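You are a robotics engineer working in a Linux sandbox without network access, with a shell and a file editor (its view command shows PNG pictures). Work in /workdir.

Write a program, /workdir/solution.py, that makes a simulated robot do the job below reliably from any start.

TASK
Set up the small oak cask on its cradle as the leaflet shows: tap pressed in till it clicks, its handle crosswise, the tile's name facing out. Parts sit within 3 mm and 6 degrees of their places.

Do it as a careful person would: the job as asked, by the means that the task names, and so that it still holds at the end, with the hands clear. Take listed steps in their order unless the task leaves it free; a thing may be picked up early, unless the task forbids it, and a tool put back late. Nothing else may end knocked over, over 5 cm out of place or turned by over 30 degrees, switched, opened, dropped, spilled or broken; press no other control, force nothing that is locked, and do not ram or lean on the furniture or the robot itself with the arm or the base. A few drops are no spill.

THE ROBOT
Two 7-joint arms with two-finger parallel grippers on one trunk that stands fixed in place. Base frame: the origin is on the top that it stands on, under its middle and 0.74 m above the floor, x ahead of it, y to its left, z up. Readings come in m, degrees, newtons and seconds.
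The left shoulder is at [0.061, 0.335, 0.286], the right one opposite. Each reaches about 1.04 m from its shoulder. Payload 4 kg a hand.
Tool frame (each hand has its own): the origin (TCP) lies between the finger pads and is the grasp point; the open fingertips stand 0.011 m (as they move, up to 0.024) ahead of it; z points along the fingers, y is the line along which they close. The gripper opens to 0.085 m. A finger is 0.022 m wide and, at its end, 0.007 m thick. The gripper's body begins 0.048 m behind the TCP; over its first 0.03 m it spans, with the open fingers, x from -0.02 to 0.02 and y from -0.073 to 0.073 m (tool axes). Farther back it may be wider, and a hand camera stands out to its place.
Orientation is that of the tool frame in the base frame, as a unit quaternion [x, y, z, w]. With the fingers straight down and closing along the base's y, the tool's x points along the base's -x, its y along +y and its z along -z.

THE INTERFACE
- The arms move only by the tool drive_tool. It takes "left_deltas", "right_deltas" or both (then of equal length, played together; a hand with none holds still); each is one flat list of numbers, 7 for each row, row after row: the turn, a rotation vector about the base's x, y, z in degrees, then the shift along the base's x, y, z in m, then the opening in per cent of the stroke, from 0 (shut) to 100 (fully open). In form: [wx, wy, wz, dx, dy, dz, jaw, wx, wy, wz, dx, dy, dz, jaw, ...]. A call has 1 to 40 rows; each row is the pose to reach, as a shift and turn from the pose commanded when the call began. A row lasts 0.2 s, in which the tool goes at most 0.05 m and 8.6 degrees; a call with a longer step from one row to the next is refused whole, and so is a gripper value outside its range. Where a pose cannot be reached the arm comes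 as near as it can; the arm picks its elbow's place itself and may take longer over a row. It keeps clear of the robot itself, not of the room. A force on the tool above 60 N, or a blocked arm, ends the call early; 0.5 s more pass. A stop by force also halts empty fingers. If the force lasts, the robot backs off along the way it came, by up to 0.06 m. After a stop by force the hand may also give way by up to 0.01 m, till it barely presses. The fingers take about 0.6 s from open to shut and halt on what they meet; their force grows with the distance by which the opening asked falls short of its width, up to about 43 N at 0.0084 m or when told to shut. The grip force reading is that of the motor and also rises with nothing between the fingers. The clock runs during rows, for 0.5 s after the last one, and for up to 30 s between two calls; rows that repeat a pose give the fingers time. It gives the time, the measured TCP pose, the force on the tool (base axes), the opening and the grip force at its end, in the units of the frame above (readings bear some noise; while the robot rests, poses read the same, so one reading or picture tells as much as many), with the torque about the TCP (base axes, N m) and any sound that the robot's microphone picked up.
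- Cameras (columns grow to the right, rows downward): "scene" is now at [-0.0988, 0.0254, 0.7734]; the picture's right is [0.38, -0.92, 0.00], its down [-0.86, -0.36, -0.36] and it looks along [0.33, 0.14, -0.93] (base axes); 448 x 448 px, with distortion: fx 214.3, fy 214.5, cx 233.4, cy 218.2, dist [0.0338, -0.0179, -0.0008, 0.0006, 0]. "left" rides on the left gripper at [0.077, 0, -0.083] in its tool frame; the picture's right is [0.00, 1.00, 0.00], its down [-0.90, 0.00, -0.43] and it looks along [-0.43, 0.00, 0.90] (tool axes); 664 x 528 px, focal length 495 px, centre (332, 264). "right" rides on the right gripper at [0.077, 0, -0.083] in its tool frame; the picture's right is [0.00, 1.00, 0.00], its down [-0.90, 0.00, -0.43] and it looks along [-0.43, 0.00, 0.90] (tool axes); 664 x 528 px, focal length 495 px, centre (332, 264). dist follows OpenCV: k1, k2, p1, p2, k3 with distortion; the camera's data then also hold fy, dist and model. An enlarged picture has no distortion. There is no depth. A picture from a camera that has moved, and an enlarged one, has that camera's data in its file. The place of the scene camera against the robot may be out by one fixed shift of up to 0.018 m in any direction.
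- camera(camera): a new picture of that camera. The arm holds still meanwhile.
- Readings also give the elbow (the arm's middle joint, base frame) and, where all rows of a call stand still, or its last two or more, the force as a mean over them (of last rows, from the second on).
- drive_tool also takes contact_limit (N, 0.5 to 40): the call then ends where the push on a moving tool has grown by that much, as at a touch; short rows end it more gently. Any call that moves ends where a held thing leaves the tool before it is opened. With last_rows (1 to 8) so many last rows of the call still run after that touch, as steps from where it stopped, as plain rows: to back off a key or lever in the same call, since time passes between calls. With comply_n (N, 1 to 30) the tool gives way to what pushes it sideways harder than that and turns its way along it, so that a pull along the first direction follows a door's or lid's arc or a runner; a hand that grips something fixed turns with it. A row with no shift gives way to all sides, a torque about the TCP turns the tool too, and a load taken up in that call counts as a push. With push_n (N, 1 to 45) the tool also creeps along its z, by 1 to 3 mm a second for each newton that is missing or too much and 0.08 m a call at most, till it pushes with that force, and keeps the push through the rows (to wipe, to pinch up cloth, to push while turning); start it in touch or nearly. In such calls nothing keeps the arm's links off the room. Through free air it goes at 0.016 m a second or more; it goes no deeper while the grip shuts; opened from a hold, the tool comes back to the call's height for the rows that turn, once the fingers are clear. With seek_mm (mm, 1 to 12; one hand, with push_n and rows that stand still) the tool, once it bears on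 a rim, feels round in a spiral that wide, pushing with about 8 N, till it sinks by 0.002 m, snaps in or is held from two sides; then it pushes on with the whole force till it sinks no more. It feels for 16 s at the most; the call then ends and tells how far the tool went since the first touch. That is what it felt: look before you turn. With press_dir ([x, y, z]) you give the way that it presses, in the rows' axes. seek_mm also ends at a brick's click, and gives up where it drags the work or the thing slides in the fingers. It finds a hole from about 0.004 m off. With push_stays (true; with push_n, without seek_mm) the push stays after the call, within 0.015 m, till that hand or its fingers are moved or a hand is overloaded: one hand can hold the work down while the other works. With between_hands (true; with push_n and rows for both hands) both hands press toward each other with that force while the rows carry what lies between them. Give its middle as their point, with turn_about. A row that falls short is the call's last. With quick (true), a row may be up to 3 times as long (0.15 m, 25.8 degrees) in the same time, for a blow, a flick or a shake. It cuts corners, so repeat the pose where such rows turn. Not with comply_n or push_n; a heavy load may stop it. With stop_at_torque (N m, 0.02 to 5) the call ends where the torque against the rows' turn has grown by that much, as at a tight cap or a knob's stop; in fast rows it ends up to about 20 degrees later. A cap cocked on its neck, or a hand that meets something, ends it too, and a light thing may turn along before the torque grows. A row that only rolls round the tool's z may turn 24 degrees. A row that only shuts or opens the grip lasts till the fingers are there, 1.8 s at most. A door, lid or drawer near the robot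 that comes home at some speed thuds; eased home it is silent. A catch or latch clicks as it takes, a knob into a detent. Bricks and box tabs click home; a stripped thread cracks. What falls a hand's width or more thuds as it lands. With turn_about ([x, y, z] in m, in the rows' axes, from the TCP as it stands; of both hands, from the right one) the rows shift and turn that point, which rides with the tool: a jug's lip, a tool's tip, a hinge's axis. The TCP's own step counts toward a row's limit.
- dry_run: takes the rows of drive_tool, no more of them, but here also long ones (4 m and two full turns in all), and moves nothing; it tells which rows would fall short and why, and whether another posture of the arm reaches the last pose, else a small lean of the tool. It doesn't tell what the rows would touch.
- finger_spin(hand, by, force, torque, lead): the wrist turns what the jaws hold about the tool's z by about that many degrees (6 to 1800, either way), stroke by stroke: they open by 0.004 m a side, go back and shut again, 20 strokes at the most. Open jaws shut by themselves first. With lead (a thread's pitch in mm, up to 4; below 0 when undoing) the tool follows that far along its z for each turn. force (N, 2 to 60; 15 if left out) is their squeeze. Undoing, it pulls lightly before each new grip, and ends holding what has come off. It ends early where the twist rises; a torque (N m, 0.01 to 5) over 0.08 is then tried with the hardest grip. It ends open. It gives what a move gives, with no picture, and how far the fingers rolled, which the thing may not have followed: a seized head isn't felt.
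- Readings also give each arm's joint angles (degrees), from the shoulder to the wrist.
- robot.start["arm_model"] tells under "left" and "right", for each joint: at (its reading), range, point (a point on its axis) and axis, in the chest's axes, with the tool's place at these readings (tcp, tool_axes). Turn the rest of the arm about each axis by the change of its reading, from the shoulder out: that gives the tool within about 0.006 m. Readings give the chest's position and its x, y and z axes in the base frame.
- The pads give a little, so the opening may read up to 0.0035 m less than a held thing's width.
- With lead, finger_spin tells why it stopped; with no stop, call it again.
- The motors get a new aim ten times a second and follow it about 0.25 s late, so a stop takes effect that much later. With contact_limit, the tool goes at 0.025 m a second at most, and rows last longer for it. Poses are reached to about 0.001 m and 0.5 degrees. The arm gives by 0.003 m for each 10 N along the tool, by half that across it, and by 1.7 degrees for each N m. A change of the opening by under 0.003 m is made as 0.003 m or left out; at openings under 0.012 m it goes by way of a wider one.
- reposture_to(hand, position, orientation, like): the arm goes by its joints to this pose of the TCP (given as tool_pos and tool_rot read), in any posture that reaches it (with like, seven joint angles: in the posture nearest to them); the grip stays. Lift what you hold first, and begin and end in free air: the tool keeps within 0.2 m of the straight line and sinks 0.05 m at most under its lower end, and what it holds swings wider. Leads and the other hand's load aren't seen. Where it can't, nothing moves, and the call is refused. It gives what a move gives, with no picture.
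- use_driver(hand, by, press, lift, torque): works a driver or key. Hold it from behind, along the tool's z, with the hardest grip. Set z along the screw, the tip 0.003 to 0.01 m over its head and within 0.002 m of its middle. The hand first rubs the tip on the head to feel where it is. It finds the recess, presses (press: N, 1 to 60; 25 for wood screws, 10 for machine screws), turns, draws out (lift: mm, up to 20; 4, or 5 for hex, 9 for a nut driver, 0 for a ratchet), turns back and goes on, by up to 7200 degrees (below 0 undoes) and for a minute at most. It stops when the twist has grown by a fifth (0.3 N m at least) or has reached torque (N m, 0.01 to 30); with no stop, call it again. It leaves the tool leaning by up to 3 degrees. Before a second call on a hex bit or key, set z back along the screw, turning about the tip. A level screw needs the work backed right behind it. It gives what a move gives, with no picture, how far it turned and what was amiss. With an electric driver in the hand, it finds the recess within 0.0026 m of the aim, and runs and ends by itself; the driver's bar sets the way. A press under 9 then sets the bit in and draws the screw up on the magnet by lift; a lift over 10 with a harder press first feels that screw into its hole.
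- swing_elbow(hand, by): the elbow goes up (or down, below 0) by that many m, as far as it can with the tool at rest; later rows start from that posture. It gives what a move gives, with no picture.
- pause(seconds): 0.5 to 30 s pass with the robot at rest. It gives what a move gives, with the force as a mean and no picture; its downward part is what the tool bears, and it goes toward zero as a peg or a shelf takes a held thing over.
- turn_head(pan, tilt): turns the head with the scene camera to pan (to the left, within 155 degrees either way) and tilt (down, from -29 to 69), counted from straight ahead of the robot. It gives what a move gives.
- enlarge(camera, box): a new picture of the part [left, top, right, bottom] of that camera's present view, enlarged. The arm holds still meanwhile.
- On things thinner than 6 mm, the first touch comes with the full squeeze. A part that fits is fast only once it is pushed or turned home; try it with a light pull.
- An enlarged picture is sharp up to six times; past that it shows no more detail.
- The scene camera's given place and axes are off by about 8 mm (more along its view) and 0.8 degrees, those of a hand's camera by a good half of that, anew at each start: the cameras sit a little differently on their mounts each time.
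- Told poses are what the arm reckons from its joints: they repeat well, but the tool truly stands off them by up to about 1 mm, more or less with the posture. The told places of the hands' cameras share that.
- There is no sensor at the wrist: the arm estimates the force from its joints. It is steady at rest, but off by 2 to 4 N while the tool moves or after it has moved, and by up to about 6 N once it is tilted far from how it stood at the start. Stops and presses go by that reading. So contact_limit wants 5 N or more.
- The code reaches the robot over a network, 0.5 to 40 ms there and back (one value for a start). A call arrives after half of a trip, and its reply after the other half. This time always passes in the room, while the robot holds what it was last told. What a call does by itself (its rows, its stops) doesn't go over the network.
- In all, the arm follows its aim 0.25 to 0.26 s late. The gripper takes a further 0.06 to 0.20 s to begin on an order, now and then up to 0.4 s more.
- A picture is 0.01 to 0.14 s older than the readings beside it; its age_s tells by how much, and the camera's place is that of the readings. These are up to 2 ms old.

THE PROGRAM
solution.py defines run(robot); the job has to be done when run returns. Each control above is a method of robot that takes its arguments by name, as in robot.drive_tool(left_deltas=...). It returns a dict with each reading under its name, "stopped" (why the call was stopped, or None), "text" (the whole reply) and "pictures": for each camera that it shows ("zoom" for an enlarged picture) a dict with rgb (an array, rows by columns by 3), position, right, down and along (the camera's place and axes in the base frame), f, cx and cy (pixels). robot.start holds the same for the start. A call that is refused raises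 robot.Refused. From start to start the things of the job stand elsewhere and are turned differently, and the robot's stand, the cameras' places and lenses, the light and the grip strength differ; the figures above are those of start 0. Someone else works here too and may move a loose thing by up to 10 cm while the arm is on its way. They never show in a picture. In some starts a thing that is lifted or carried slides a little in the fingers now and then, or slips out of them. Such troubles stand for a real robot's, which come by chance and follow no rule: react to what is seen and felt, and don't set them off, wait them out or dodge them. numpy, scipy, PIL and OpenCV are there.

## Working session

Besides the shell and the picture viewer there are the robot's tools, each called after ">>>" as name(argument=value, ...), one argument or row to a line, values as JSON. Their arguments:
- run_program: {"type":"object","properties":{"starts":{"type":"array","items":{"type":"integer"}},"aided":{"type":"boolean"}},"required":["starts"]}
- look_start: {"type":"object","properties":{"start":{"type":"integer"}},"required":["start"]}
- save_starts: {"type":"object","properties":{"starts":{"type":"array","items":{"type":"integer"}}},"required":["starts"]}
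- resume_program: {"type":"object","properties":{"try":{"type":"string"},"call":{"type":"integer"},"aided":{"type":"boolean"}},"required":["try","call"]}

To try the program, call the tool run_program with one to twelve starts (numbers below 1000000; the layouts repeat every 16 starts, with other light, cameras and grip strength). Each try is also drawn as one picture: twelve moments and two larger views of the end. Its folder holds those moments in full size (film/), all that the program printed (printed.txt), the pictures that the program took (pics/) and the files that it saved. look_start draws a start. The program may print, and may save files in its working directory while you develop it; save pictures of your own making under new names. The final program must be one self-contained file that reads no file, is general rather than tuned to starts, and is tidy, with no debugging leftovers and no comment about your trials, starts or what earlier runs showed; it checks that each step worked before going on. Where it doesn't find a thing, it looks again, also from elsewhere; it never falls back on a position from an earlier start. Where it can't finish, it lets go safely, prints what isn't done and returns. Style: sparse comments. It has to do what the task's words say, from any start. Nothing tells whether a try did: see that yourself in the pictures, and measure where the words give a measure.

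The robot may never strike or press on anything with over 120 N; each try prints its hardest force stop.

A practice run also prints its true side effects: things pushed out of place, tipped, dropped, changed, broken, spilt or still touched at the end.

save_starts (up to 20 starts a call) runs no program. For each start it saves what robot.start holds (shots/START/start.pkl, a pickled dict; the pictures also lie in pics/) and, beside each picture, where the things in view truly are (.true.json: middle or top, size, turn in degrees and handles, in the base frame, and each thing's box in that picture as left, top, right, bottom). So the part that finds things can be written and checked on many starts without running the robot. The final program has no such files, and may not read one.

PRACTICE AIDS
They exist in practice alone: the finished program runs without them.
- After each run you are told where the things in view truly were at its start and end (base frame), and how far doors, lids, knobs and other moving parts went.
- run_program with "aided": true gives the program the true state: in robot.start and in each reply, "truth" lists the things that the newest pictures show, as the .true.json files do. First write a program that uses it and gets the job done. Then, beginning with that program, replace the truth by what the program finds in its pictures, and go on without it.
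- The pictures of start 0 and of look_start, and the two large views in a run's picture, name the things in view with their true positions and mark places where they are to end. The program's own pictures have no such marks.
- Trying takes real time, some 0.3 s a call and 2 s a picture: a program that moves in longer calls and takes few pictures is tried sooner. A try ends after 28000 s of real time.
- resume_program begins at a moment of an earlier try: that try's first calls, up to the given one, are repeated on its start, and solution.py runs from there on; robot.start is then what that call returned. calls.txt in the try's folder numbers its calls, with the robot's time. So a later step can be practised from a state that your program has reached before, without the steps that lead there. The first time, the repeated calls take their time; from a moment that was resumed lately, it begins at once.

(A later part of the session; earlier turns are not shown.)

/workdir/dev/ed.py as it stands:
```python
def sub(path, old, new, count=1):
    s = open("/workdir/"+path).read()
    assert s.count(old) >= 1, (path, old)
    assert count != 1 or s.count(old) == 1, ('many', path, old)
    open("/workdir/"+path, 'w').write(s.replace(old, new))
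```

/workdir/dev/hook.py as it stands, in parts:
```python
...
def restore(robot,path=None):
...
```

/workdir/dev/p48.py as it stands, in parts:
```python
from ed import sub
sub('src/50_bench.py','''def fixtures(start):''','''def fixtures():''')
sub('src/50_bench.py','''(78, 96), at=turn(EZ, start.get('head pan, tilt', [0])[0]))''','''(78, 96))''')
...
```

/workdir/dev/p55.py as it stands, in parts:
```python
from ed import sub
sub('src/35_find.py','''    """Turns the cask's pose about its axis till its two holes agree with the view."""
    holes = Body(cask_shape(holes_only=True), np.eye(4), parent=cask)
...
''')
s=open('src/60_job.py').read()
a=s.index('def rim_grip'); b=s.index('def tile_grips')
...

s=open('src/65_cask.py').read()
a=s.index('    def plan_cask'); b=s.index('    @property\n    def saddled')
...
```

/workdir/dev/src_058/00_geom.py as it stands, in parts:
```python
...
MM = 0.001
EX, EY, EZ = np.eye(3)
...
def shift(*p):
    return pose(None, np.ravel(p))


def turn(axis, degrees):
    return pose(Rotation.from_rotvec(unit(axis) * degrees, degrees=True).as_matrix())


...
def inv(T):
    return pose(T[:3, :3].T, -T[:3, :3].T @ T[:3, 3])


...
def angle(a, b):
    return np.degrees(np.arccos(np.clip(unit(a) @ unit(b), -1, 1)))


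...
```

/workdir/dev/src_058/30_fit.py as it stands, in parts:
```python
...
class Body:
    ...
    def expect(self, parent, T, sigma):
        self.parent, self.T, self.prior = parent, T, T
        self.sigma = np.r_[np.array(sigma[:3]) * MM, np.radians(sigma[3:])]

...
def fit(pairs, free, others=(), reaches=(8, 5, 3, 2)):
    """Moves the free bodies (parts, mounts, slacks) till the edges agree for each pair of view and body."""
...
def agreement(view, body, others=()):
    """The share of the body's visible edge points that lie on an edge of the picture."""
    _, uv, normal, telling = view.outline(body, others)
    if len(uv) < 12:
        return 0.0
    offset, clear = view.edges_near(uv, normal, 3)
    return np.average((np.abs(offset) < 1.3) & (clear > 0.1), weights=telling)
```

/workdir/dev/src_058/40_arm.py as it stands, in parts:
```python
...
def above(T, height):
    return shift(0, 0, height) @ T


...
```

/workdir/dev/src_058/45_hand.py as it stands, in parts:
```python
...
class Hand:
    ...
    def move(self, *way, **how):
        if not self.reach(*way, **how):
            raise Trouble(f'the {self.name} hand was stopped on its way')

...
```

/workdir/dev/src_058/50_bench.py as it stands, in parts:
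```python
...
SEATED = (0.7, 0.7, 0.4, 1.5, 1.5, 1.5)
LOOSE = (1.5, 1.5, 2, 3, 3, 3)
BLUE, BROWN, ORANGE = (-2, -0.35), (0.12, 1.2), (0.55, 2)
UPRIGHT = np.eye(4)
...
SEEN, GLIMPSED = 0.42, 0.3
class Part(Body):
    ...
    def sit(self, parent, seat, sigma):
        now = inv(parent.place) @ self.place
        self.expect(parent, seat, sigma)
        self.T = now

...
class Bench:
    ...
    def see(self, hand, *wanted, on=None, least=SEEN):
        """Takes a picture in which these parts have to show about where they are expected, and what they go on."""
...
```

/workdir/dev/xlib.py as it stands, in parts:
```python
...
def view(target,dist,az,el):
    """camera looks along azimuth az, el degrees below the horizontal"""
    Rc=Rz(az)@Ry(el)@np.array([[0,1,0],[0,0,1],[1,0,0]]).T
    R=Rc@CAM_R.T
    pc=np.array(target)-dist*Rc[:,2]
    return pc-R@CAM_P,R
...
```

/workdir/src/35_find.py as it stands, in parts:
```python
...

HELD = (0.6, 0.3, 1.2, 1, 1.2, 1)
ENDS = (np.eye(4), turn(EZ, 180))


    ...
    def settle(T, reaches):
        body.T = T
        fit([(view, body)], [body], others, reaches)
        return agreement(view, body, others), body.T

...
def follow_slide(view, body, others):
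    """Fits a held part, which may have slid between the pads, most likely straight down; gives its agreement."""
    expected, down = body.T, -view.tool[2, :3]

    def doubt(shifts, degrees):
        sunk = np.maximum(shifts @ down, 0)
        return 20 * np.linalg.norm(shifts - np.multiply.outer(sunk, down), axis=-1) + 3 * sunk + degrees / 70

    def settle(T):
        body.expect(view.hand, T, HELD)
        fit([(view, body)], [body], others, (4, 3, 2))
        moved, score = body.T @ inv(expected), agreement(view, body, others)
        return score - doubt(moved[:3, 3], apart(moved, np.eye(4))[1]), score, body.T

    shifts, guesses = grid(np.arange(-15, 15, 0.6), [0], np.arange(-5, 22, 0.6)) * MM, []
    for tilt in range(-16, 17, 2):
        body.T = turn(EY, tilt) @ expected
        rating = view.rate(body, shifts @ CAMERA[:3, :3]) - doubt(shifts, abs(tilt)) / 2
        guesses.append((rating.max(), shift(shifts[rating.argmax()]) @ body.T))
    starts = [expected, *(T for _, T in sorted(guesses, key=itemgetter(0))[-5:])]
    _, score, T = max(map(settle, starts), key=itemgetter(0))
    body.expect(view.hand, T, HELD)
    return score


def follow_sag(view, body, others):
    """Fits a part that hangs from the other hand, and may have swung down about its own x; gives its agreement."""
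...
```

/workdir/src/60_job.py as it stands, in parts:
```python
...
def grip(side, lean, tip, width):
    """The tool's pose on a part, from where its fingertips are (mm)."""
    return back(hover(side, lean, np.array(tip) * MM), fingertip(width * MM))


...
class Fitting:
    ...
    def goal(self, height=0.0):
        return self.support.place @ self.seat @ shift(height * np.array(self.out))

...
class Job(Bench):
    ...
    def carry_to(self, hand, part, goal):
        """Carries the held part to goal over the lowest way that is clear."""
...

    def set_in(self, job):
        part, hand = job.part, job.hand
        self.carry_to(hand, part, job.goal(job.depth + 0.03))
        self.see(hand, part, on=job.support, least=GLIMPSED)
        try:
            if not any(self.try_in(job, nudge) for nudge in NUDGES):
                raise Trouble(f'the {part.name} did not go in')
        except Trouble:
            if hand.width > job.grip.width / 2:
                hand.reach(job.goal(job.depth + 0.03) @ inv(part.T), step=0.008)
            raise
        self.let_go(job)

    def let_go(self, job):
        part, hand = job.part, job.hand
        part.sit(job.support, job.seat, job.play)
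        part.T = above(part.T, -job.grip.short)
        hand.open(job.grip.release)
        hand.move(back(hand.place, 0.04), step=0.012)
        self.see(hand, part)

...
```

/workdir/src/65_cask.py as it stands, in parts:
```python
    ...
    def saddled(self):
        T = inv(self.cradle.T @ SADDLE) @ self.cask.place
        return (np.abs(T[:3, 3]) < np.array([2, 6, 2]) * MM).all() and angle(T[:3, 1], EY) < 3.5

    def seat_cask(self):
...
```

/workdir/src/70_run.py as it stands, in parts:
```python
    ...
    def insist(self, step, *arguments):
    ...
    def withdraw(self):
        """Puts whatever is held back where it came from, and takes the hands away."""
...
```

```bash
cd /workdir && cat dev/e15.py dev/build.py dev/ed.py; cat > dev/p56.py <<'E'
from ed import sub
sub('src/35_find.py','''    def settle(T):
        body.expect(view.hand, T, HELD)
        fit([(view, body)], [body], others, (4, 3, 2))
        moved, score = body.T @ inv(expected), agreement(view, body, others)
''','''    def settle(T, sigma=HELD, reaches=(4, 3, 2)):
        body.expect(view.hand, T, sigma)
        fit([(view, body)], [body], others, reaches)
        moved, score = body.T @ inv(expected), agreement(view, body, others)
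''')
sub('src/35_find.py','''    _, score, T = max(map(settle, starts), key=itemgetter(0))
    body.expect''','''    _, score, T = max(map(settle, starts), key=itemgetter(0))
    if score < 0.5:
        starts = [shift(0, 0, z * MM) @ turn(EX, roll) @ expected for z in range(-44, 10, 4) for roll in (0, -6, 6)]
        _, *best = max((settle(start, LOOSE, (8, 5, 3, 2)) for start in starts), key=itemgetter(1))
        score, T = best if best[0] > 0.65 else (score, T)
    body.expect''')
sub('src/35_find.py','''HELD = (0.6, 0.3, 1.2, 1, 1.2, 1)
''','''HELD = (0.6, 0.3, 1.2, 1, 1.2, 1)
LOOSE = (1.5, 1.5, 2, 3, 3, 3)
''')
sub('src/50_bench.py','''LOOSE = (1.5, 1.5, 2, 3, 3, 3)
''','')
sub('src/60_job.py','''    def set_in(self, job):
        part, hand = job.part, job.hand
        self.carry_to(hand, part, job.goal(job.depth + 0.03))
        self.see(hand, part, on=job.support, least=GLIMPSED)
        try:
''','''    def set_in(self, job):
        """Feeds the held part into its seat; one that has slid far back between the fingers is let fall into it."""
        part, hand = job.part, job.hand
        self.carry_to(hand, part, job.goal(job.depth + 0.03))
        self.see(hand, part, on=job.support, least=GLIMPSED)
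        if (slid := (job.grip.hold - inv(part.T))[2, 3] * job.out[2]) > 0.012:
            hand.move(job.goal(job.grip.short + slid) @ inv(part.T), step=0.003)
            return self.let_go(job, slid)
        try:
''')
sub('src/60_job.py','''    def let_go(self, job):
        part, hand = job.part, job.hand
        part.sit(job.support, job.seat, job.play)
        part.T = above(part.T, -job.grip.short)
''','''    def let_go(self, job, slid=0.0):
        part, hand = job.part, job.hand
        part.sit(job.support, job.seat, job.play)
        part.T = above(part.T, -job.grip.short - slid)
''')
sub('src/65_cask.py','''        return (np.abs(T[:3, 3]) < np.array([2, 6, 2]) * MM).all() and angle(T[:3, 1], EY) < 3.5
''','''        x, y, z = T[:3, 3] / MM
        return abs(x) < 2 and abs(y) < 6.5 and -5 < z < 2.5 and angle(T[:3, 1], EY) < 3.5
''')
E
PYTHONPATH=dev python3 dev/p56.py
cat > dev/e16.py <<'E'


def run(robot):
    job = restore(robot)
    part = next(p for p in job.parts if p.held)
    job.insist(job.fit_part, part)
    job.withdraw()
E
python3 dev/build.py dev/hook.py dev/e16.py; ls runs/063_start212/c*.pkl runs/063_start209/c*.pkl | xargs -n1 basename | tr '\n' ' '
```

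```text
def run(robot):
    j=restore(robot)
    try:
        j.cask.come_loose(); j.recover(Missing(j.cask)); j.insist(j.seat_cask); j.inspect(j.cask)
    except Trouble as e: print(e); j.left.look()
import sys,glob
parts=sorted(glob.glob('src/*.py'))+sys.argv[1:]
open('solution.py','w').write(''.join(open(f).read() for f in parts))
compile(open('solution.py').read(),'solution.py','exec')
def sub(path, old, new, count=1):
    s = open("/workdir/"+path).read()
    assert s.count(old) >= 1, (path, old)
    assert count != 1 or s.count(old) == 1, ('many', path, old)
    open("/workdir/"+path, 'w').write(s.replace(old, new))
c019.pkl c028.pkl c038.pkl c047.pkl c049.pkl c051.pkl c053.pkl c062.pkl c083.pkl c102.pkl c124.pkl c133.pkl c152.pkl c159.pkl c167.pkl c190.pkl c200.pkl c219.pkl c019.pkl c028.pkl c038.pkl c047.pkl c056.pkl c077.pkl c099.pkl c122.pkl c131.pkl c150.pkl c157.pkl c165.pkl c167.pkl c169.pkl c171.pkl c173.pkl c175.pkl c177.pkl c179.pkl c181.pkl c183.pkl c185.pkl c187.pkl c189.pkl c212.pkl c222.pkl c241.pkl 
```

>>> resume_program(
  try="063_start212",
  call=169,
)

```text
start 212: the program ran to its end; ended at 398 s after 23 calls; force stops 0; side effects: none; picture: runs/064_start212/film.png
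truly, at the start (base frame, m): cask cradle middle [0.306, 0.203, 0.042], turned 90.0 degrees; name tile middle [0.15, -0.124, 0.034], turned 76.0 degrees; drip cup middle [0.272, -0.001, 0.015], turned 127.0 degrees; small oak cask middle [0.094, 0.163, 0.074], turned -166.0 degrees; tap handle middle [0.283, 0.478, 0.032], turned 107.0 degrees; cask bung middle [0.267, 0.531, 0.031], turned 107.0 degrees; vent peg middle [0.168, -0.052, 0.033], turned 76.0 degrees; wooden tap middle [0.307, 0.399, 0.028], turned -163.0 degrees; tile holder middle [0.157, -0.095, 0.012], turned 76.0 degrees; cask chock middle [0.094, 0.163, 0.02], turned 104.0 degrees; tap holder middle [0.289, 0.459, 0.012], turned 107.0 degrees; porch pitcher middle [-0.145, 0.737, 0.075], turned 140.0 degrees
truly, at the end (base frame, m): cask cradle middle [0.306, 0.202, 0.042], turned 90.0 degrees; name tile middle [0.373, 0.17, 0.034], turned 90.0 degrees; drip cup middle [0.285, 0.286, 0.027], turned 130.0 degrees; small oak cask middle [0.285, 0.168, 0.118], turned 180.0 degrees; tap handle middle [0.284, 0.284, 0.107], turned 90.0 degrees; cask bung middle [0.284, 0.169, 0.181], turned 125.0 degrees; vent peg middle [0.168, -0.052, 0.033], turned 76.0 degrees; wooden tap middle [0.285, 0.257, 0.083], turned 180.0 degrees; tap holder middle [0.289, 0.459, 0.012], turned 107.0 degrees; tile holder middle [0.157, -0.095, 0.012], turned 76.0 degrees
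restoring 063_start212/c169.pkl 0.0
```

>>> resume_program(
  try="063_start209",
  call=51,
)

```text
start 209: the program ran to its end; ended at 138 s after 13 calls; force stops 0; side effects: none; picture: runs/065_start209/film.png
truly, at the start (base frame, m): cask cradle middle [0.356, 0.202, 0.042], turned 90.0 degrees; name tile middle [0.147, -0.108, 0.034], turned 58.0 degrees; drip cup middle [0.377, -0.094, 0.015], turned 62.0 degrees; small oak cask middle [0.159, 0.125, 0.074], turned -167.0 degrees; tap handle middle [0.324, 0.578, 0.032], turned 110.0 degrees; vent peg middle [0.187, -0.045, 0.033], turned 58.0 degrees; wooden tap middle [0.352, 0.5, 0.028], turned -160.0 degrees; tap holder middle [0.33, 0.559, 0.012], turned 110.0 degrees; tile holder middle [0.163, -0.083, 0.012], turned 58.0 degrees; cask chock middle [0.159, 0.125, 0.02], turned 103.0 degrees
truly, at the end (base frame, m): cask cradle middle [0.356, 0.203, 0.042], turned 90.0 degrees; name tile middle [0.424, 0.17, 0.034], turned 91.0 degrees; drip cup middle [0.335, 0.286, 0.027], turned 60.0 degrees; small oak cask middle [0.159, 0.125, 0.074], turned -167.0 degrees; tap handle middle [0.324, 0.578, 0.032], turned 110.0 degrees; vent peg middle [0.187, -0.045, 0.033], turned 58.0 degrees; wooden tap middle [0.352, 0.5, 0.028], turned -160.0 degrees; tap holder middle [0.33, 0.559, 0.012], turned 110.0 degrees; tile holder middle [0.163, -0.083, 0.012], turned 58.0 degrees
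restoring 063_start209/c051.pkl 0.0
```

```bash
cd /workdir && cut -c1-170 runs/064_start212/log.txt | head -24; cut -c1-170 runs/065_start209/log.txt | grep -A3 see; python3 dev/build.py dev/hook.py
```

```text
PRINT restoring 063_start212/c169.pkl 0.0
== fit_part bung 169
  170 repos l [285.4 169.2 290.3] F [-0.4, 0.8, -1.8] [-0.6, 2.2, -0.1] w 25.7 g 39.0 J [ 33  -3  -2 112   0  70 -64]   
  171 drive l [285.  169.2 277.1] F [0.7, -0.2, -2.6] [-0.5, 2.2, 0.0] w 25.7 g 39.4 J [ 33  -2  -2 114   0  67 -65]   
== set_in bung 171
  172 drive l [286.  169.4 255.2] F [0.3, -0.4, -0.9] [-0.6, 2.4, -0.1] w 25.7 g 39.0 J [ 33   0  -2 117   0  63 -66]   
173 see l slack [ 0.    0.43 -0.91 -0.07 -0.04 -0.02]
      cradle 0.87 moved [ 0.02 -0.09 -0.01 -0.01 -0.01 -0.03] 
      cask 0.96 moved [ 0.01 -0.13 -0.02  0.    0.03 -0.02] seat [-0.09 -1.52 -0.27 -0.18  0.1  -0.  ]
      bung 0.77 moved [-0.24 -1.03 40.28 -1.79  0.25  0.15] inhand [-0.93  0.1   5.87]
  174 drive l [286.  169.6 206.7] F [-0.3, -0.8, -2.3] [-0.5, 2.2, -0.1] w 25.7 g 38.9 J [ 32   4  -2 123  -1  54 -63]   
  175 drive l [286.  169.3 206.7] F [-0.7, 0.2, -0.6] [-0.5, 2.4, -0.1] w 41.3 g 0.2 J [ 32   4  -2 123  -2  54 -62]   
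  176 drive l [287.1 170.  246.5] F [-1.1, -1.0, -1.4] [-0.7, 2.2, -0.1] w 41.3 g 0.1 J [ 32   1  -2 118  -2  62 -62]   
177 see l slack [-0.    0.46 -0.9  -0.07 -0.04 -0.02]
      cradle 0.88 moved [ 0.02 -0.16 -0.01 -0.01 -0.01 -0.02] 
      cask 0.93 moved [-0.01 -0.18  0.01 -0.01 -0.41  0.  ] seat [-0.11 -1.55 -0.25 -0.19 -0.3   0.02]
      bung 0.89 moved [-0.85  1.51  3.42  2.21  7.28  0.01] seat [-0.76  0.6   3.88  2.14  7.    0.01]
== press_home bung 177
  178 drive l [283.4 168.7 261.1] F [-2.2, -0.2, -2.9] [-0.4, 2.3, -0.2] w 0.0 g 24.2 J [ 33  -1  -3 117   0  64 -65]   
  179 drive l [283.7 168.4 231.4] F [1.5, -1.0, -2.2] [-0.5, 2.2, 0.0] w 0.0 g 24.2 J [ 33   1  -3 121   0  58 -66]   
  180 drive l [284.1 168.2 226.9] F [-2.2, -2.7, 5.9] [-0.6, 2.3, -0.2] w 0.0 g 24.4 J [ 32   1  -3 122  -1  57 -65]   
  181 drive l [283.7 167.9 226.6] F [0.7, -1.1, 4.2] [-0.5, 2.2, 0.0] w 0.0 g 24.6 J [ 32   1  -3 122   0  56 -66]   
  182 drive l [284.3 166.1 224.3] F [0.3, -0.7, 11.1] [-0.8, 2.3, -0.2] w 0.0 g 33.1 J [ 32   1  -3 122   0  55 -66]   
  183 drive l [284.3 166.5 221.8] F [0.7, -0.9, 13.0] [-0.4, 2.4, -0.1] w 0.0 g 33.1 J [ 32   1  -3 123   0  55 -66]   
55 see r slack [-0.   -0.1   0.18  0.01  0.01  0.  ]
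      cradle 0.76 moved [-0.12 -0.16  0.    0.    0.   -0.08] 
      cup 0.86 moved [-1.34  1.11  1.92  2.25  3.46 -0.01] inhand [-0.16 -2.36 27.29]
  56 drive r [334.6 285.7  50.3] F [-0.4, -1.0, -0.8] [-0.4, -0.7, 0.4] w 53.6 g 46.9 J [68 65  1 45  4 70 -9]   
57 see r slack [ 0.    0.01 -0.07  0.02  0.01  0.  ]
      cradle 0.58 moved [-0.23 -0.56 -0.   -0.    0.   -0.08] 
      cup 0.90 moved [-0.04 -0.04  0.27 -0.04  0.05 -0.12] inhand [-0.17 -2.39 27.28]
  58 drive r [334.7 285.5  45.1] F [-0.4, -1.1, -0.9] [0.2, -0.6, 0.0] w 53.6 g 46.9 J [68 65  1 45  4 71 -9]   
--
62 see r slack [-0.01 -0.01  0.04  0.02  0.03  0.01]
      cradle 0.61 moved [0.12 0.07 0.   0.   0.01 0.05] 
      cup 0.93 moved [-0.11  0.07 -0.5  -0.02  0.23  0.04] seat [ 0.09 -0.47 -0.58 -0.21  0.16  0.01]
  63 drive r [294.1 191.6 290.2] F [-0.4, -1.0, -1.0] [-0.3, -0.4, -1.5] w 69.1 g 0.0 J [69 38  1 55  4 88 -8]   
```

>>> run_program(
  starts=[216,217,218,219,220,221,222,223,224,225,226,227],
)

```text
start 216: the program ran to its end; ended at 432 s after 219 calls; force stops 0; side effects: none; picture: runs/066_start216/film.png
truly, at the start (base frame, m): cask cradle middle [0.256, 0.103, 0.042], turned 90.0 degrees; name tile middle [0.128, -0.191, 0.034], turned 74.0 degrees; drip cup middle [0.297, -0.136, 0.015], turned 106.0 degrees; small oak cask middle [0.061, 0.172, 0.074], turned -158.0 degrees; tap handle middle [0.274, 0.403, 0.032], turned 128.0 degrees; cask bung middle [0.241, 0.447, 0.031], turned 128.0 degrees; vent peg middle [0.149, -0.119, 0.033], turned 74.0 degrees; wooden tap middle [0.324, 0.338, 0.028], turned -142.0 degrees; tap holder middle [0.286, 0.387, 0.012], turned 128.0 degrees; tile holder middle [0.137, -0.162, 0.012], turned 74.0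 degrees
truly, at the end (base frame, m): cask cradle middle [0.255, 0.103, 0.042], turned 90.0 degrees; name tile middle [0.322, 0.07, 0.034], turned 89.0 degrees; drip cup middle [0.234, 0.187, 0.027], turned 106.0 degrees; small oak cask middle [0.234, 0.069, 0.118], turned -180.0 degrees; tap handle middle [0.235, 0.185, 0.107], turned -90.0 degrees; cask bung middle [0.235, 0.069, 0.181], turned 120.0 degrees; vent peg middle [0.235, 0.07, 0.199], turned 60.0 degrees; wooden tap middle [0.234, 0.158, 0.083], turned -180.0 degrees; tap holder middle [0.286, 0.387, 0.012], turned 128.0 degrees; tile holder middle [0.137, -0.162, 0.012], turned 74.0 degrees
The cask is set up.

start 217: the program ran to its end; ended at 434 s after 220 calls; force stops 0; side effects: none; picture: runs/066_start217/film.png
truly, at the start (base frame, m): cask cradle middle [0.306, 0.153, 0.042], turned 90.0 degrees; name tile middle [0.113, -0.098, 0.034], turned 86.0 degrees; drip cup middle [0.36, -0.033, 0.015], turned 127.0 degrees; small oak cask middle [0.078, 0.158, 0.074], turned -178.0 degrees; tap handle middle [0.3, 0.492, 0.032], turned 115.0 degrees; cask bung middle [0.277, 0.542, 0.031], turned 115.0 degrees; wooden tap middle [0.334, 0.417, 0.028], turned -155.0 degrees; tap holder middle [0.308, 0.474, 0.012], turned 115.0 degrees; tile holder middle [0.115, -0.068, 0.012], turned 86.0 degrees; cask chock middle [0.078, 0.158, 0.02], turned 92.0 degrees
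truly, at the end (base frame, m): cask cradle middle [0.306, 0.153, 0.042], turned 90.0 degrees; name tile middle [0.373, 0.121, 0.034], turned 89.0 degrees; drip cup middle [0.286, 0.237, 0.027], turned 130.0 degrees; small oak cask middle [0.285, 0.12, 0.118], turned 180.0 degrees; tap handle middle [0.285, 0.236, 0.107], turned 90.0 degrees; cask bung middle [0.286, 0.12, 0.181], turned 120.0 degrees; vent peg middle [0.286, 0.12, 0.199], turned 90.0 degrees; wooden tap middle [0.285, 0.208, 0.084], turned 180.0 degrees; tap holder middle [0.308, 0.474, 0.012], turned 115.0 degrees; tile holder middle [0.115, -0.068, 0.012], turned 86.0 degrees
The cask is set up.

start 218: the program ran to its end; ended at 541 s after 265 calls; force stops 0; side effects: none; picture: runs/066_start218/film.png
truly, at the start (base frame, m): cask cradle middle [0.306, 0.152, 0.042], turned 90.0 degrees; name tile middle [0.148, -0.173, 0.034], turned 110.0 degrees; drip cup middle [0.351, -0.119, 0.015], turned 103.0 degrees; small oak cask middle [0.103, 0.151, 0.074], turned -163.0 degrees; tap handle middle [0.262, 0.435, 0.032], turned 125.0 degrees; cask bung middle [0.231, 0.48, 0.031], turned 125.0 degrees; vent peg middle [0.122, -0.103, 0.033], turned 110.0 degrees; wooden tap middle [0.309, 0.366, 0.028], turned -145.0 degrees; tap holder middle [0.273, 0.418, 0.012], turned 125.0 degrees; tile holder middle [0.137, -0.145, 0.012], turned 110.0 degrees
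truly, at the end (base frame, m): cask cradle middle [0.306, 0.148, 0.042], turned 90.0 degrees; name tile middle [0.374, 0.117, 0.034], turned 90.0 degrees; drip cup middle [0.285, 0.233, 0.027], turned 104.0 degrees; small oak cask middle [0.286, 0.117, 0.118], turned -180.0 degrees; tap handle middle [0.286, 0.233, 0.109], turned 90.0 degrees; cask bung middle [0.286, 0.116, 0.181], turned 120.0 degrees; vent peg middle [0.286, 0.117, 0.199], turned 121.0 degrees; wooden tap middle [0.285, 0.206, 0.084], turned -180.0 degrees; tap holder middle [0.273, 0.417, 0.012], turned 124.0 degrees; tile holder middle [0.137, -0.145, 0.012], turned 110.0 degrees
Trying again: the tap did not click.
The cask is set up.

start 219: the program ran to its end; ended at 441 s after 219 calls; force stops 0; side effects: none; picture: runs/066_start219/film.png
truly, at the start (base frame, m): cask cradle middle [0.306, 0.253, 0.042], turned 90.0 degrees; name tile middle [0.136, -0.074, 0.034], turned 96.0 degrees; drip cup middle [0.24, -0.05, 0.015], turned 96.0 degrees; small oak cask middle [0.135, 0.167, 0.074], turned 174.0 degrees; tap handle middle [0.267, 0.602, 0.032], turned 109.0 degrees; cask bung middle [0.249, 0.654, 0.031], turned 109.0 degrees; vent peg middle [0.129, 0.001, 0.033], turned 96.0 degrees; wooden tap middle [0.294, 0.524, 0.028], turned -161.0 degrees; tile holder middle [0.133, -0.044, 0.012], turned 96.0 degrees; cask chock middle [0.135, 0.167, 0.02], turned 84.0 degrees; tap holder middle [0.274, 0.583, 0.012], turned 109.0 degrees
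truly, at the end (base frame, m): cask cradle middle [0.306, 0.253, 0.042], turned 90.0 degrees; name tile middle [0.374, 0.221, 0.034], turned 91.0 degrees; drip cup middle [0.285, 0.337, 0.027], turned 96.0 degrees; small oak cask middle [0.285, 0.221, 0.118], turned -180.0 degrees; tap handle middle [0.285, 0.337, 0.108], turned 89.0 degrees; cask bung middle [0.286, 0.22, 0.181], turned 120.0 degrees; vent peg middle [0.286, 0.221, 0.199], turned 90.0 degrees; wooden tap middle [0.285, 0.309, 0.084], turned -180.0 degrees; tap holder middle [0.273, 0.582, 0.012], turned 110.0 degrees; tile holder middle [0.133, -0.044, 0.012], turned 96.0 degrees
The cask is set up.

start 220: the program ran to its end; ended at 444 s after 220 calls; force stops 0; side effects: none; picture: runs/066_start220/film.png
truly, at the start (base frame, m): cask cradle middle [0.306, 0.153, 0.042], turned 90.0 degrees; name tile middle [0.206, -0.163, 0.034], turned 115.0 degrees; drip cup middle [0.38, -0.083, 0.015], turned 124.0 degrees; small oak cask middle [0.124, 0.184, 0.074], turned 178.0 degrees; tap handle middle [0.273, 0.486, 0.032], turned 59.0 degrees; cask bung middle [0.301, 0.533, 0.031], turned 59.0 degrees; wooden tap middle [0.231, 0.415, 0.028], turned 149.0 degrees; tap holder middle [0.263, 0.469, 0.012], turned 59.0 degrees; tile holder middle [0.193, -0.136, 0.012], turned 115.0 degrees; cask chock middle [0.124, 0.184, 0.02], turned 88.0 degrees
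truly, at the end (base frame, m): cask cradle middle [0.307, 0.153, 0.042], turned 90.0 degrees; name tile middle [0.374, 0.121, 0.034], turned 90.0 degrees; drip cup middle [0.286, 0.237, 0.027], turned 125.0 degrees; small oak cask middle [0.286, 0.119, 0.118], turned -180.0 degrees; tap handle middle [0.285, 0.236, 0.107], turned 91.0 degrees; cask bung middle [0.286, 0.12, 0.181], turned 60.0 degrees; vent peg middle [0.287, 0.12, 0.199], turned 119.0 degrees; wooden tap middle [0.286, 0.208, 0.083], turned -180.0 degrees; tap holder middle [0.263, 0.469, 0.012], turned 59.0 degrees; tile holder middle [0.193, -0.136, 0.012], turned 115.0 degrees
The cask is set up.

start 221: the program ran to its end; ended at 421 s after 220 calls; force stops 0; side effects: none; picture: runs/066_start221/film.png
truly, at the start (base frame, m): cask cradle middle [0.306, 0.153, 0.042], turned 90.0 degrees; name tile middle [0.121, -0.105, 0.034], turned 67.0 degrees; drip cup middle [0.377, -0.094, 0.015], turned 102.0 degrees; small oak cask middle [0.072, 0.163, 0.074], turned -176.0 degrees; tap handle middle [0.282, 0.439, 0.032], turned 95.0 degrees; cask bung middle [0.277, 0.494, 0.031], turned 95.0 degrees; vent peg middle [0.15, -0.036, 0.033], turned 67.0 degrees; wooden tap middle [0.29, 0.357, 0.028], turned -175.0 degrees; tap holder middle [0.284, 0.42, 0.012], turned 95.0 degrees; tile holder middle [0.132, -0.078, 0.012], turned 67.0 degrees
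truly, at the end (base frame, m): cask cradle middle [0.306, 0.153, 0.042], turned 90.0 degrees; name tile middle [0.372, 0.12, 0.034], turned 90.0 degrees; drip cup middle [0.285, 0.237, 0.027], turned 103.0 degrees; small oak cask middle [0.285, 0.119, 0.118], turned -180.0 degrees; tap handle middle [0.284, 0.235, 0.107], turned 90.0 degrees; cask bung middle [0.285, 0.119, 0.181], turned 90.0 degrees; vent peg middle [0.286, 0.12, 0.199], turned 60.0 degrees; wooden tap middle [0.285, 0.208, 0.083], turned -180.0 degrees; tap holder middle [0.285, 0.419, 0.012], turned 96.0 degrees; tile holder middle [0.132, -0.078, 0.012], turned 67.0 degrees
The cask is set up.

start 222: the program ran to its end; ended at 436 s after 219 calls; force stops 0; side effects: none; picture: runs/066_start222/film.png
truly, at the start (base frame, m): cask cradle middle [0.306, 0.152, 0.042], turned 90.0 degrees; name tile middle [0.106, -0.126, 0.034], turned 84.0 degrees; drip cup middle [0.347, -0.029, 0.015], turned 117.0 degrees; small oak cask middle [0.121, 0.162, 0.074], turned 162.0 degrees; tap handle middle [0.235, 0.466, 0.032], turned 111.0 degrees; wooden tap middle [0.265, 0.388, 0.028], turned -159.0 degrees; tap holder middle [0.242, 0.447, 0.012], turned 111.0 degrees; cask chock middle [0.121, 0.162, 0.02], turned 72.0 degrees; tile holder middle [0.109, -0.096, 0.012], turned 84.0 degrees
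truly, at the end (base frame, m): cask cradle middle [0.306, 0.152, 0.042], turned 90.0 degrees; name tile middle [0.373, 0.12, 0.034], turned 90.0 degrees; drip cup middle [0.285, 0.237, 0.027], turned 121.0 degrees; small oak cask middle [0.285, 0.121, 0.118], turned 180.0 degrees; tap handle middle [0.284, 0.238, 0.108], turned 90.0 degrees; cask bung middle [0.285, 0.12, 0.181], turned 120.0 degrees; vent peg middle [0.285, 0.12, 0.199], turned 91.0 degrees; wooden tap middle [0.285, 0.21, 0.084], turned 180.0 degrees; tap holder middle [0.242, 0.446, 0.012], turned 110.0 degrees; tile holder middle [0.109, -0.096, 0.012], turned 84.0 degrees
The cask is set up.

start 223: the program ran to its end; ended at 496 s after 242 calls; force stops 0; side effects: none; picture: runs/066_start223/film.png
truly, at the start (base frame, m): cask cradle middle [0.306, 0.252, 0.042], turned 90.0 degrees; name tile middle [0.132, -0.07, 0.034], turned 95.0 degrees; drip cup middle [0.225, 0.01, 0.015], turned 67.0 degrees; small oak cask middle [0.11, 0.17, 0.074], turned 158.0 degrees; tap handle middle [0.32, 0.534, 0.032], turned 70.0 degrees; cask bung middle [0.339, 0.586, 0.031], turned 70.0 degrees; vent peg middle [0.125, 0.005, 0.033], turned 95.0 degrees; wooden tap middle [0.292, 0.457, 0.028], turned 160.0 degrees; tap holder middle [0.313, 0.516, 0.012], turned 70.0 degrees; tile holder middle [0.129, -0.04, 0.012], turned 95.0 degrees; cask chock middle [0.11, 0.17, 0.02], turned 68.0 degrees
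truly, at the end (base frame, m): cask cradle middle [0.306, 0.253, 0.042], turned 90.0 degrees; name tile middle [0.373, 0.221, 0.034], turned 90.0 degrees; drip cup middle [0.286, 0.337, 0.027], turned 68.0 degrees; small oak cask middle [0.285, 0.221, 0.118], turned 180.0 degrees; tap handle middle [0.285, 0.337, 0.108], turned 89.0 degrees; cask bung middle [0.286, 0.221, 0.181], turned 60.0 degrees; vent peg middle [0.286, 0.222, 0.199], turned 116.0 degrees; wooden tap middle [0.285, 0.309, 0.084], turned 180.0 degrees; tap holder middle [0.313, 0.515, 0.012], turned 70.0 degrees; tile holder middle [0.129, -0.04, 0.012], turned 95.0 degrees
The cask is set up.

start 224: the program ran to its end; ended at 416 s after 216 calls; force stops 0; side effects: none; picture: runs/066_start224/film.png
truly, at the start (base frame, m): cask cradle middle [0.256, 0.153, 0.042], turned 90.0 degrees; drip cup middle [0.268, -0.156, 0.015], turned 95.0 degrees; small oak cask middle [0.086, 0.16, 0.074], turned 174.0 degrees; tap handle middle [0.243, 0.448, 0.032], turned 107.0 degrees; cask bung middle [0.226, 0.5, 0.031], turned 107.0 degrees; vent peg middle [0.138, -0.029, 0.033], turned 103.0 degrees; wooden tap middle [0.268, 0.369, 0.028], turned -163.0 degrees; tap holder middle [0.249, 0.429, 0.012], turned 107.0 degrees; tile holder middle [0.148, -0.072, 0.012], turned 103.0 degrees; cask chock middle [0.086, 0.16, 0.02], turned 84.0 degrees
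truly, at the end (base frame, m): cask cradle middle [0.255, 0.152, 0.042], turned 90.0 degrees; name tile middle [0.323, 0.119, 0.034], turned 91.0 degrees; drip cup middle [0.235, 0.235, 0.027], turned 94.0 degrees; small oak cask middle [0.234, 0.12, 0.118], turned 180.0 degrees; tap handle middle [0.235, 0.236, 0.108], turned 91.0 degrees; cask bung middle [0.235, 0.12, 0.181], turned 120.0 degrees; vent peg middle [0.235, 0.12, 0.199], turned 90.0 degrees; wooden tap middle [0.234, 0.209, 0.084], turned 180.0 degrees; tap holder middle [0.248, 0.429, 0.012], turned 107.0 degrees; tile holder middle [0.148, -0.072, 0.012], turned 103.0 degrees
The cask is set up.

start 225: the program ran to its end; ended at 426 s after 218 calls; force stops 0; side effects: none; picture: runs/066_start225/film.png
truly, at the start (base frame, m): cask cradle middle [0.356, 0.203, 0.042], turned 90.0 degrees; name tile middle [0.147, -0.108, 0.034], turned 58.0 degrees; drip cup middle [0.377, -0.094, 0.015], turned 62.0 degrees; small oak cask middle [0.159, 0.125, 0.074], turned -167.0 degrees; tap handle middle [0.323, 0.578, 0.032], turned 110.0 degrees; cask bung middle [0.304, 0.629, 0.031], turned 110.0 degrees; vent peg middle [0.187, -0.045, 0.033], turned 58.0 degrees; wooden tap middle [0.352, 0.5, 0.028], turned -160.0 degrees; cask chock middle [0.159, 0.125, 0.02], turned 103.0 degrees; tile holder middle [0.163, -0.083, 0.012], turned 58.0 degrees; tap holder middle [0.33, 0.559, 0.012], turned 110.0 degrees
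truly, at the end (base frame, m): cask cradle middle [0.356, 0.203, 0.042], turned 90.0 degrees; name tile middle [0.424, 0.171, 0.034], turned 89.0 degrees; drip cup middle [0.336, 0.287, 0.027], turned 62.0 degrees; small oak cask middle [0.335, 0.17, 0.118], turned -180.0 degrees; tap handle middle [0.335, 0.286, 0.108], turned 90.0 degrees; cask bung middle [0.336, 0.169, 0.181], turned 120.0 degrees; vent peg middle [0.336, 0.17, 0.199], turned 60.0 degrees; wooden tap middle [0.335, 0.258, 0.084], turned -180.0 degrees; tap holder middle [0.33, 0.559, 0.012], turned 110.0 degrees; tile holder middle [0.163, -0.083, 0.012], turned 58.0 degrees
The cask is set up.

start 226: the program ran to its end; ended at 450 s after 228 calls; force stops 0; side effects: none; picture: runs/066_start226/film.png
truly, at the start (base frame, m): cask cradle middle [0.356, 0.202, 0.042], turned 90.0 degrees; name tile middle [0.161, -0.066, 0.034], turned 127.0 degrees; drip cup middle [0.385, 0.01, 0.015], turned 82.0 degrees; small oak cask middle [0.132, 0.156, 0.074], turned -147.0 degrees; tap handle middle [0.267, 0.537, 0.032], turned 111.0 degrees; cask bung middle [0.247, 0.588, 0.031], turned 111.0 degrees; vent peg middle [0.115, -0.006, 0.033], turned 127.0 degrees; wooden tap middle [0.297, 0.46, 0.028], turned -159.0 degrees; tap holder middle [0.274, 0.518, 0.012], turned 111.0 degrees; tile holder middle [0.142, -0.042, 0.012], turned 127.0 degrees; cask chock middle [0.132, 0.156, 0.02], turned 123.0 degrees
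truly, at the end (base frame, m): cask cradle middle [0.357, 0.203, 0.042], turned 90.0 degrees; name tile middle [0.424, 0.172, 0.034], turned 90.0 degrees; drip cup middle [0.337, 0.287, 0.027], turned 82.0 degrees; small oak cask middle [0.336, 0.169, 0.118], turned -180.0 degrees; tap handle middle [0.336, 0.286, 0.107], turned 90.0 degrees; cask bung middle [0.337, 0.17, 0.181], turned 120.0 degrees; vent peg middle [0.336, 0.171, 0.199], turned 121.0 degrees; wooden tap middle [0.336, 0.258, 0.083], turned -180.0 degrees; tap holder middle [0.274, 0.518, 0.012], turned 111.0 degrees; tile holder middle [0.142, -0.042, 0.012], turned 127.0 degrees
Trying again: the cup is not where it was expected.
The cask is set up.

start 227: the program ran to its end; ended at 559 s after 253 calls; force stops 0; side effects: none; picture: runs/066_start227/film.png
truly, at the start (base frame, m): cask cradle middle [0.356, 0.202, 0.042], turned 90.0 degrees; name tile middle [0.201, -0.064, 0.034], turned 73.0 degrees; drip cup middle [0.34, -0.105, 0.015], turned 111.0 degrees; small oak cask middle [0.164, 0.154, 0.074], turned -173.0 degrees; tap handle middle [0.196, 0.491, 0.032], turned 96.0 degrees; cask bung middle [0.19, 0.546, 0.031], turned 96.0 degrees; vent peg middle [0.223, 0.008, 0.033], turned 73.0 degrees; wooden tap middle [0.204, 0.409, 0.028], turned -174.0 degrees; tile holder middle [0.21, -0.035, 0.012], turned 73.0 degrees; tap holder middle [0.198, 0.472, 0.012], turned 96.0 degrees; cask chock middle [0.164, 0.154, 0.02], turned 97.0 degrees
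truly, at the end (base frame, m): cask cradle middle [0.356, 0.203, 0.042], turned 90.0 degrees; name tile middle [0.423, 0.17, 0.034], turned 90.0 degrees; drip cup middle [0.335, 0.287, 0.027], turned 116.0 degrees; small oak cask middle [0.335, 0.17, 0.118], turned -180.0 degrees; tap handle middle [0.334, 0.286, 0.108], turned 89.0 degrees; cask bung middle [0.335, 0.17, 0.181], turned 90.0 degrees; vent peg middle [0.335, 0.171, 0.199], turned 56.0 degrees; wooden tap middle [0.335, 0.258, 0.084], turned -180.0 degrees; tap holder middle [0.197, 0.471, 0.012], turned 96.0 degrees; tile holder middle [0.21, -0.035, 0.012], turned 73.0 degrees
Trying again: the cup is not where it was expected.
Trying again: the right hand was stopped on its way.
The cask is set up.
```

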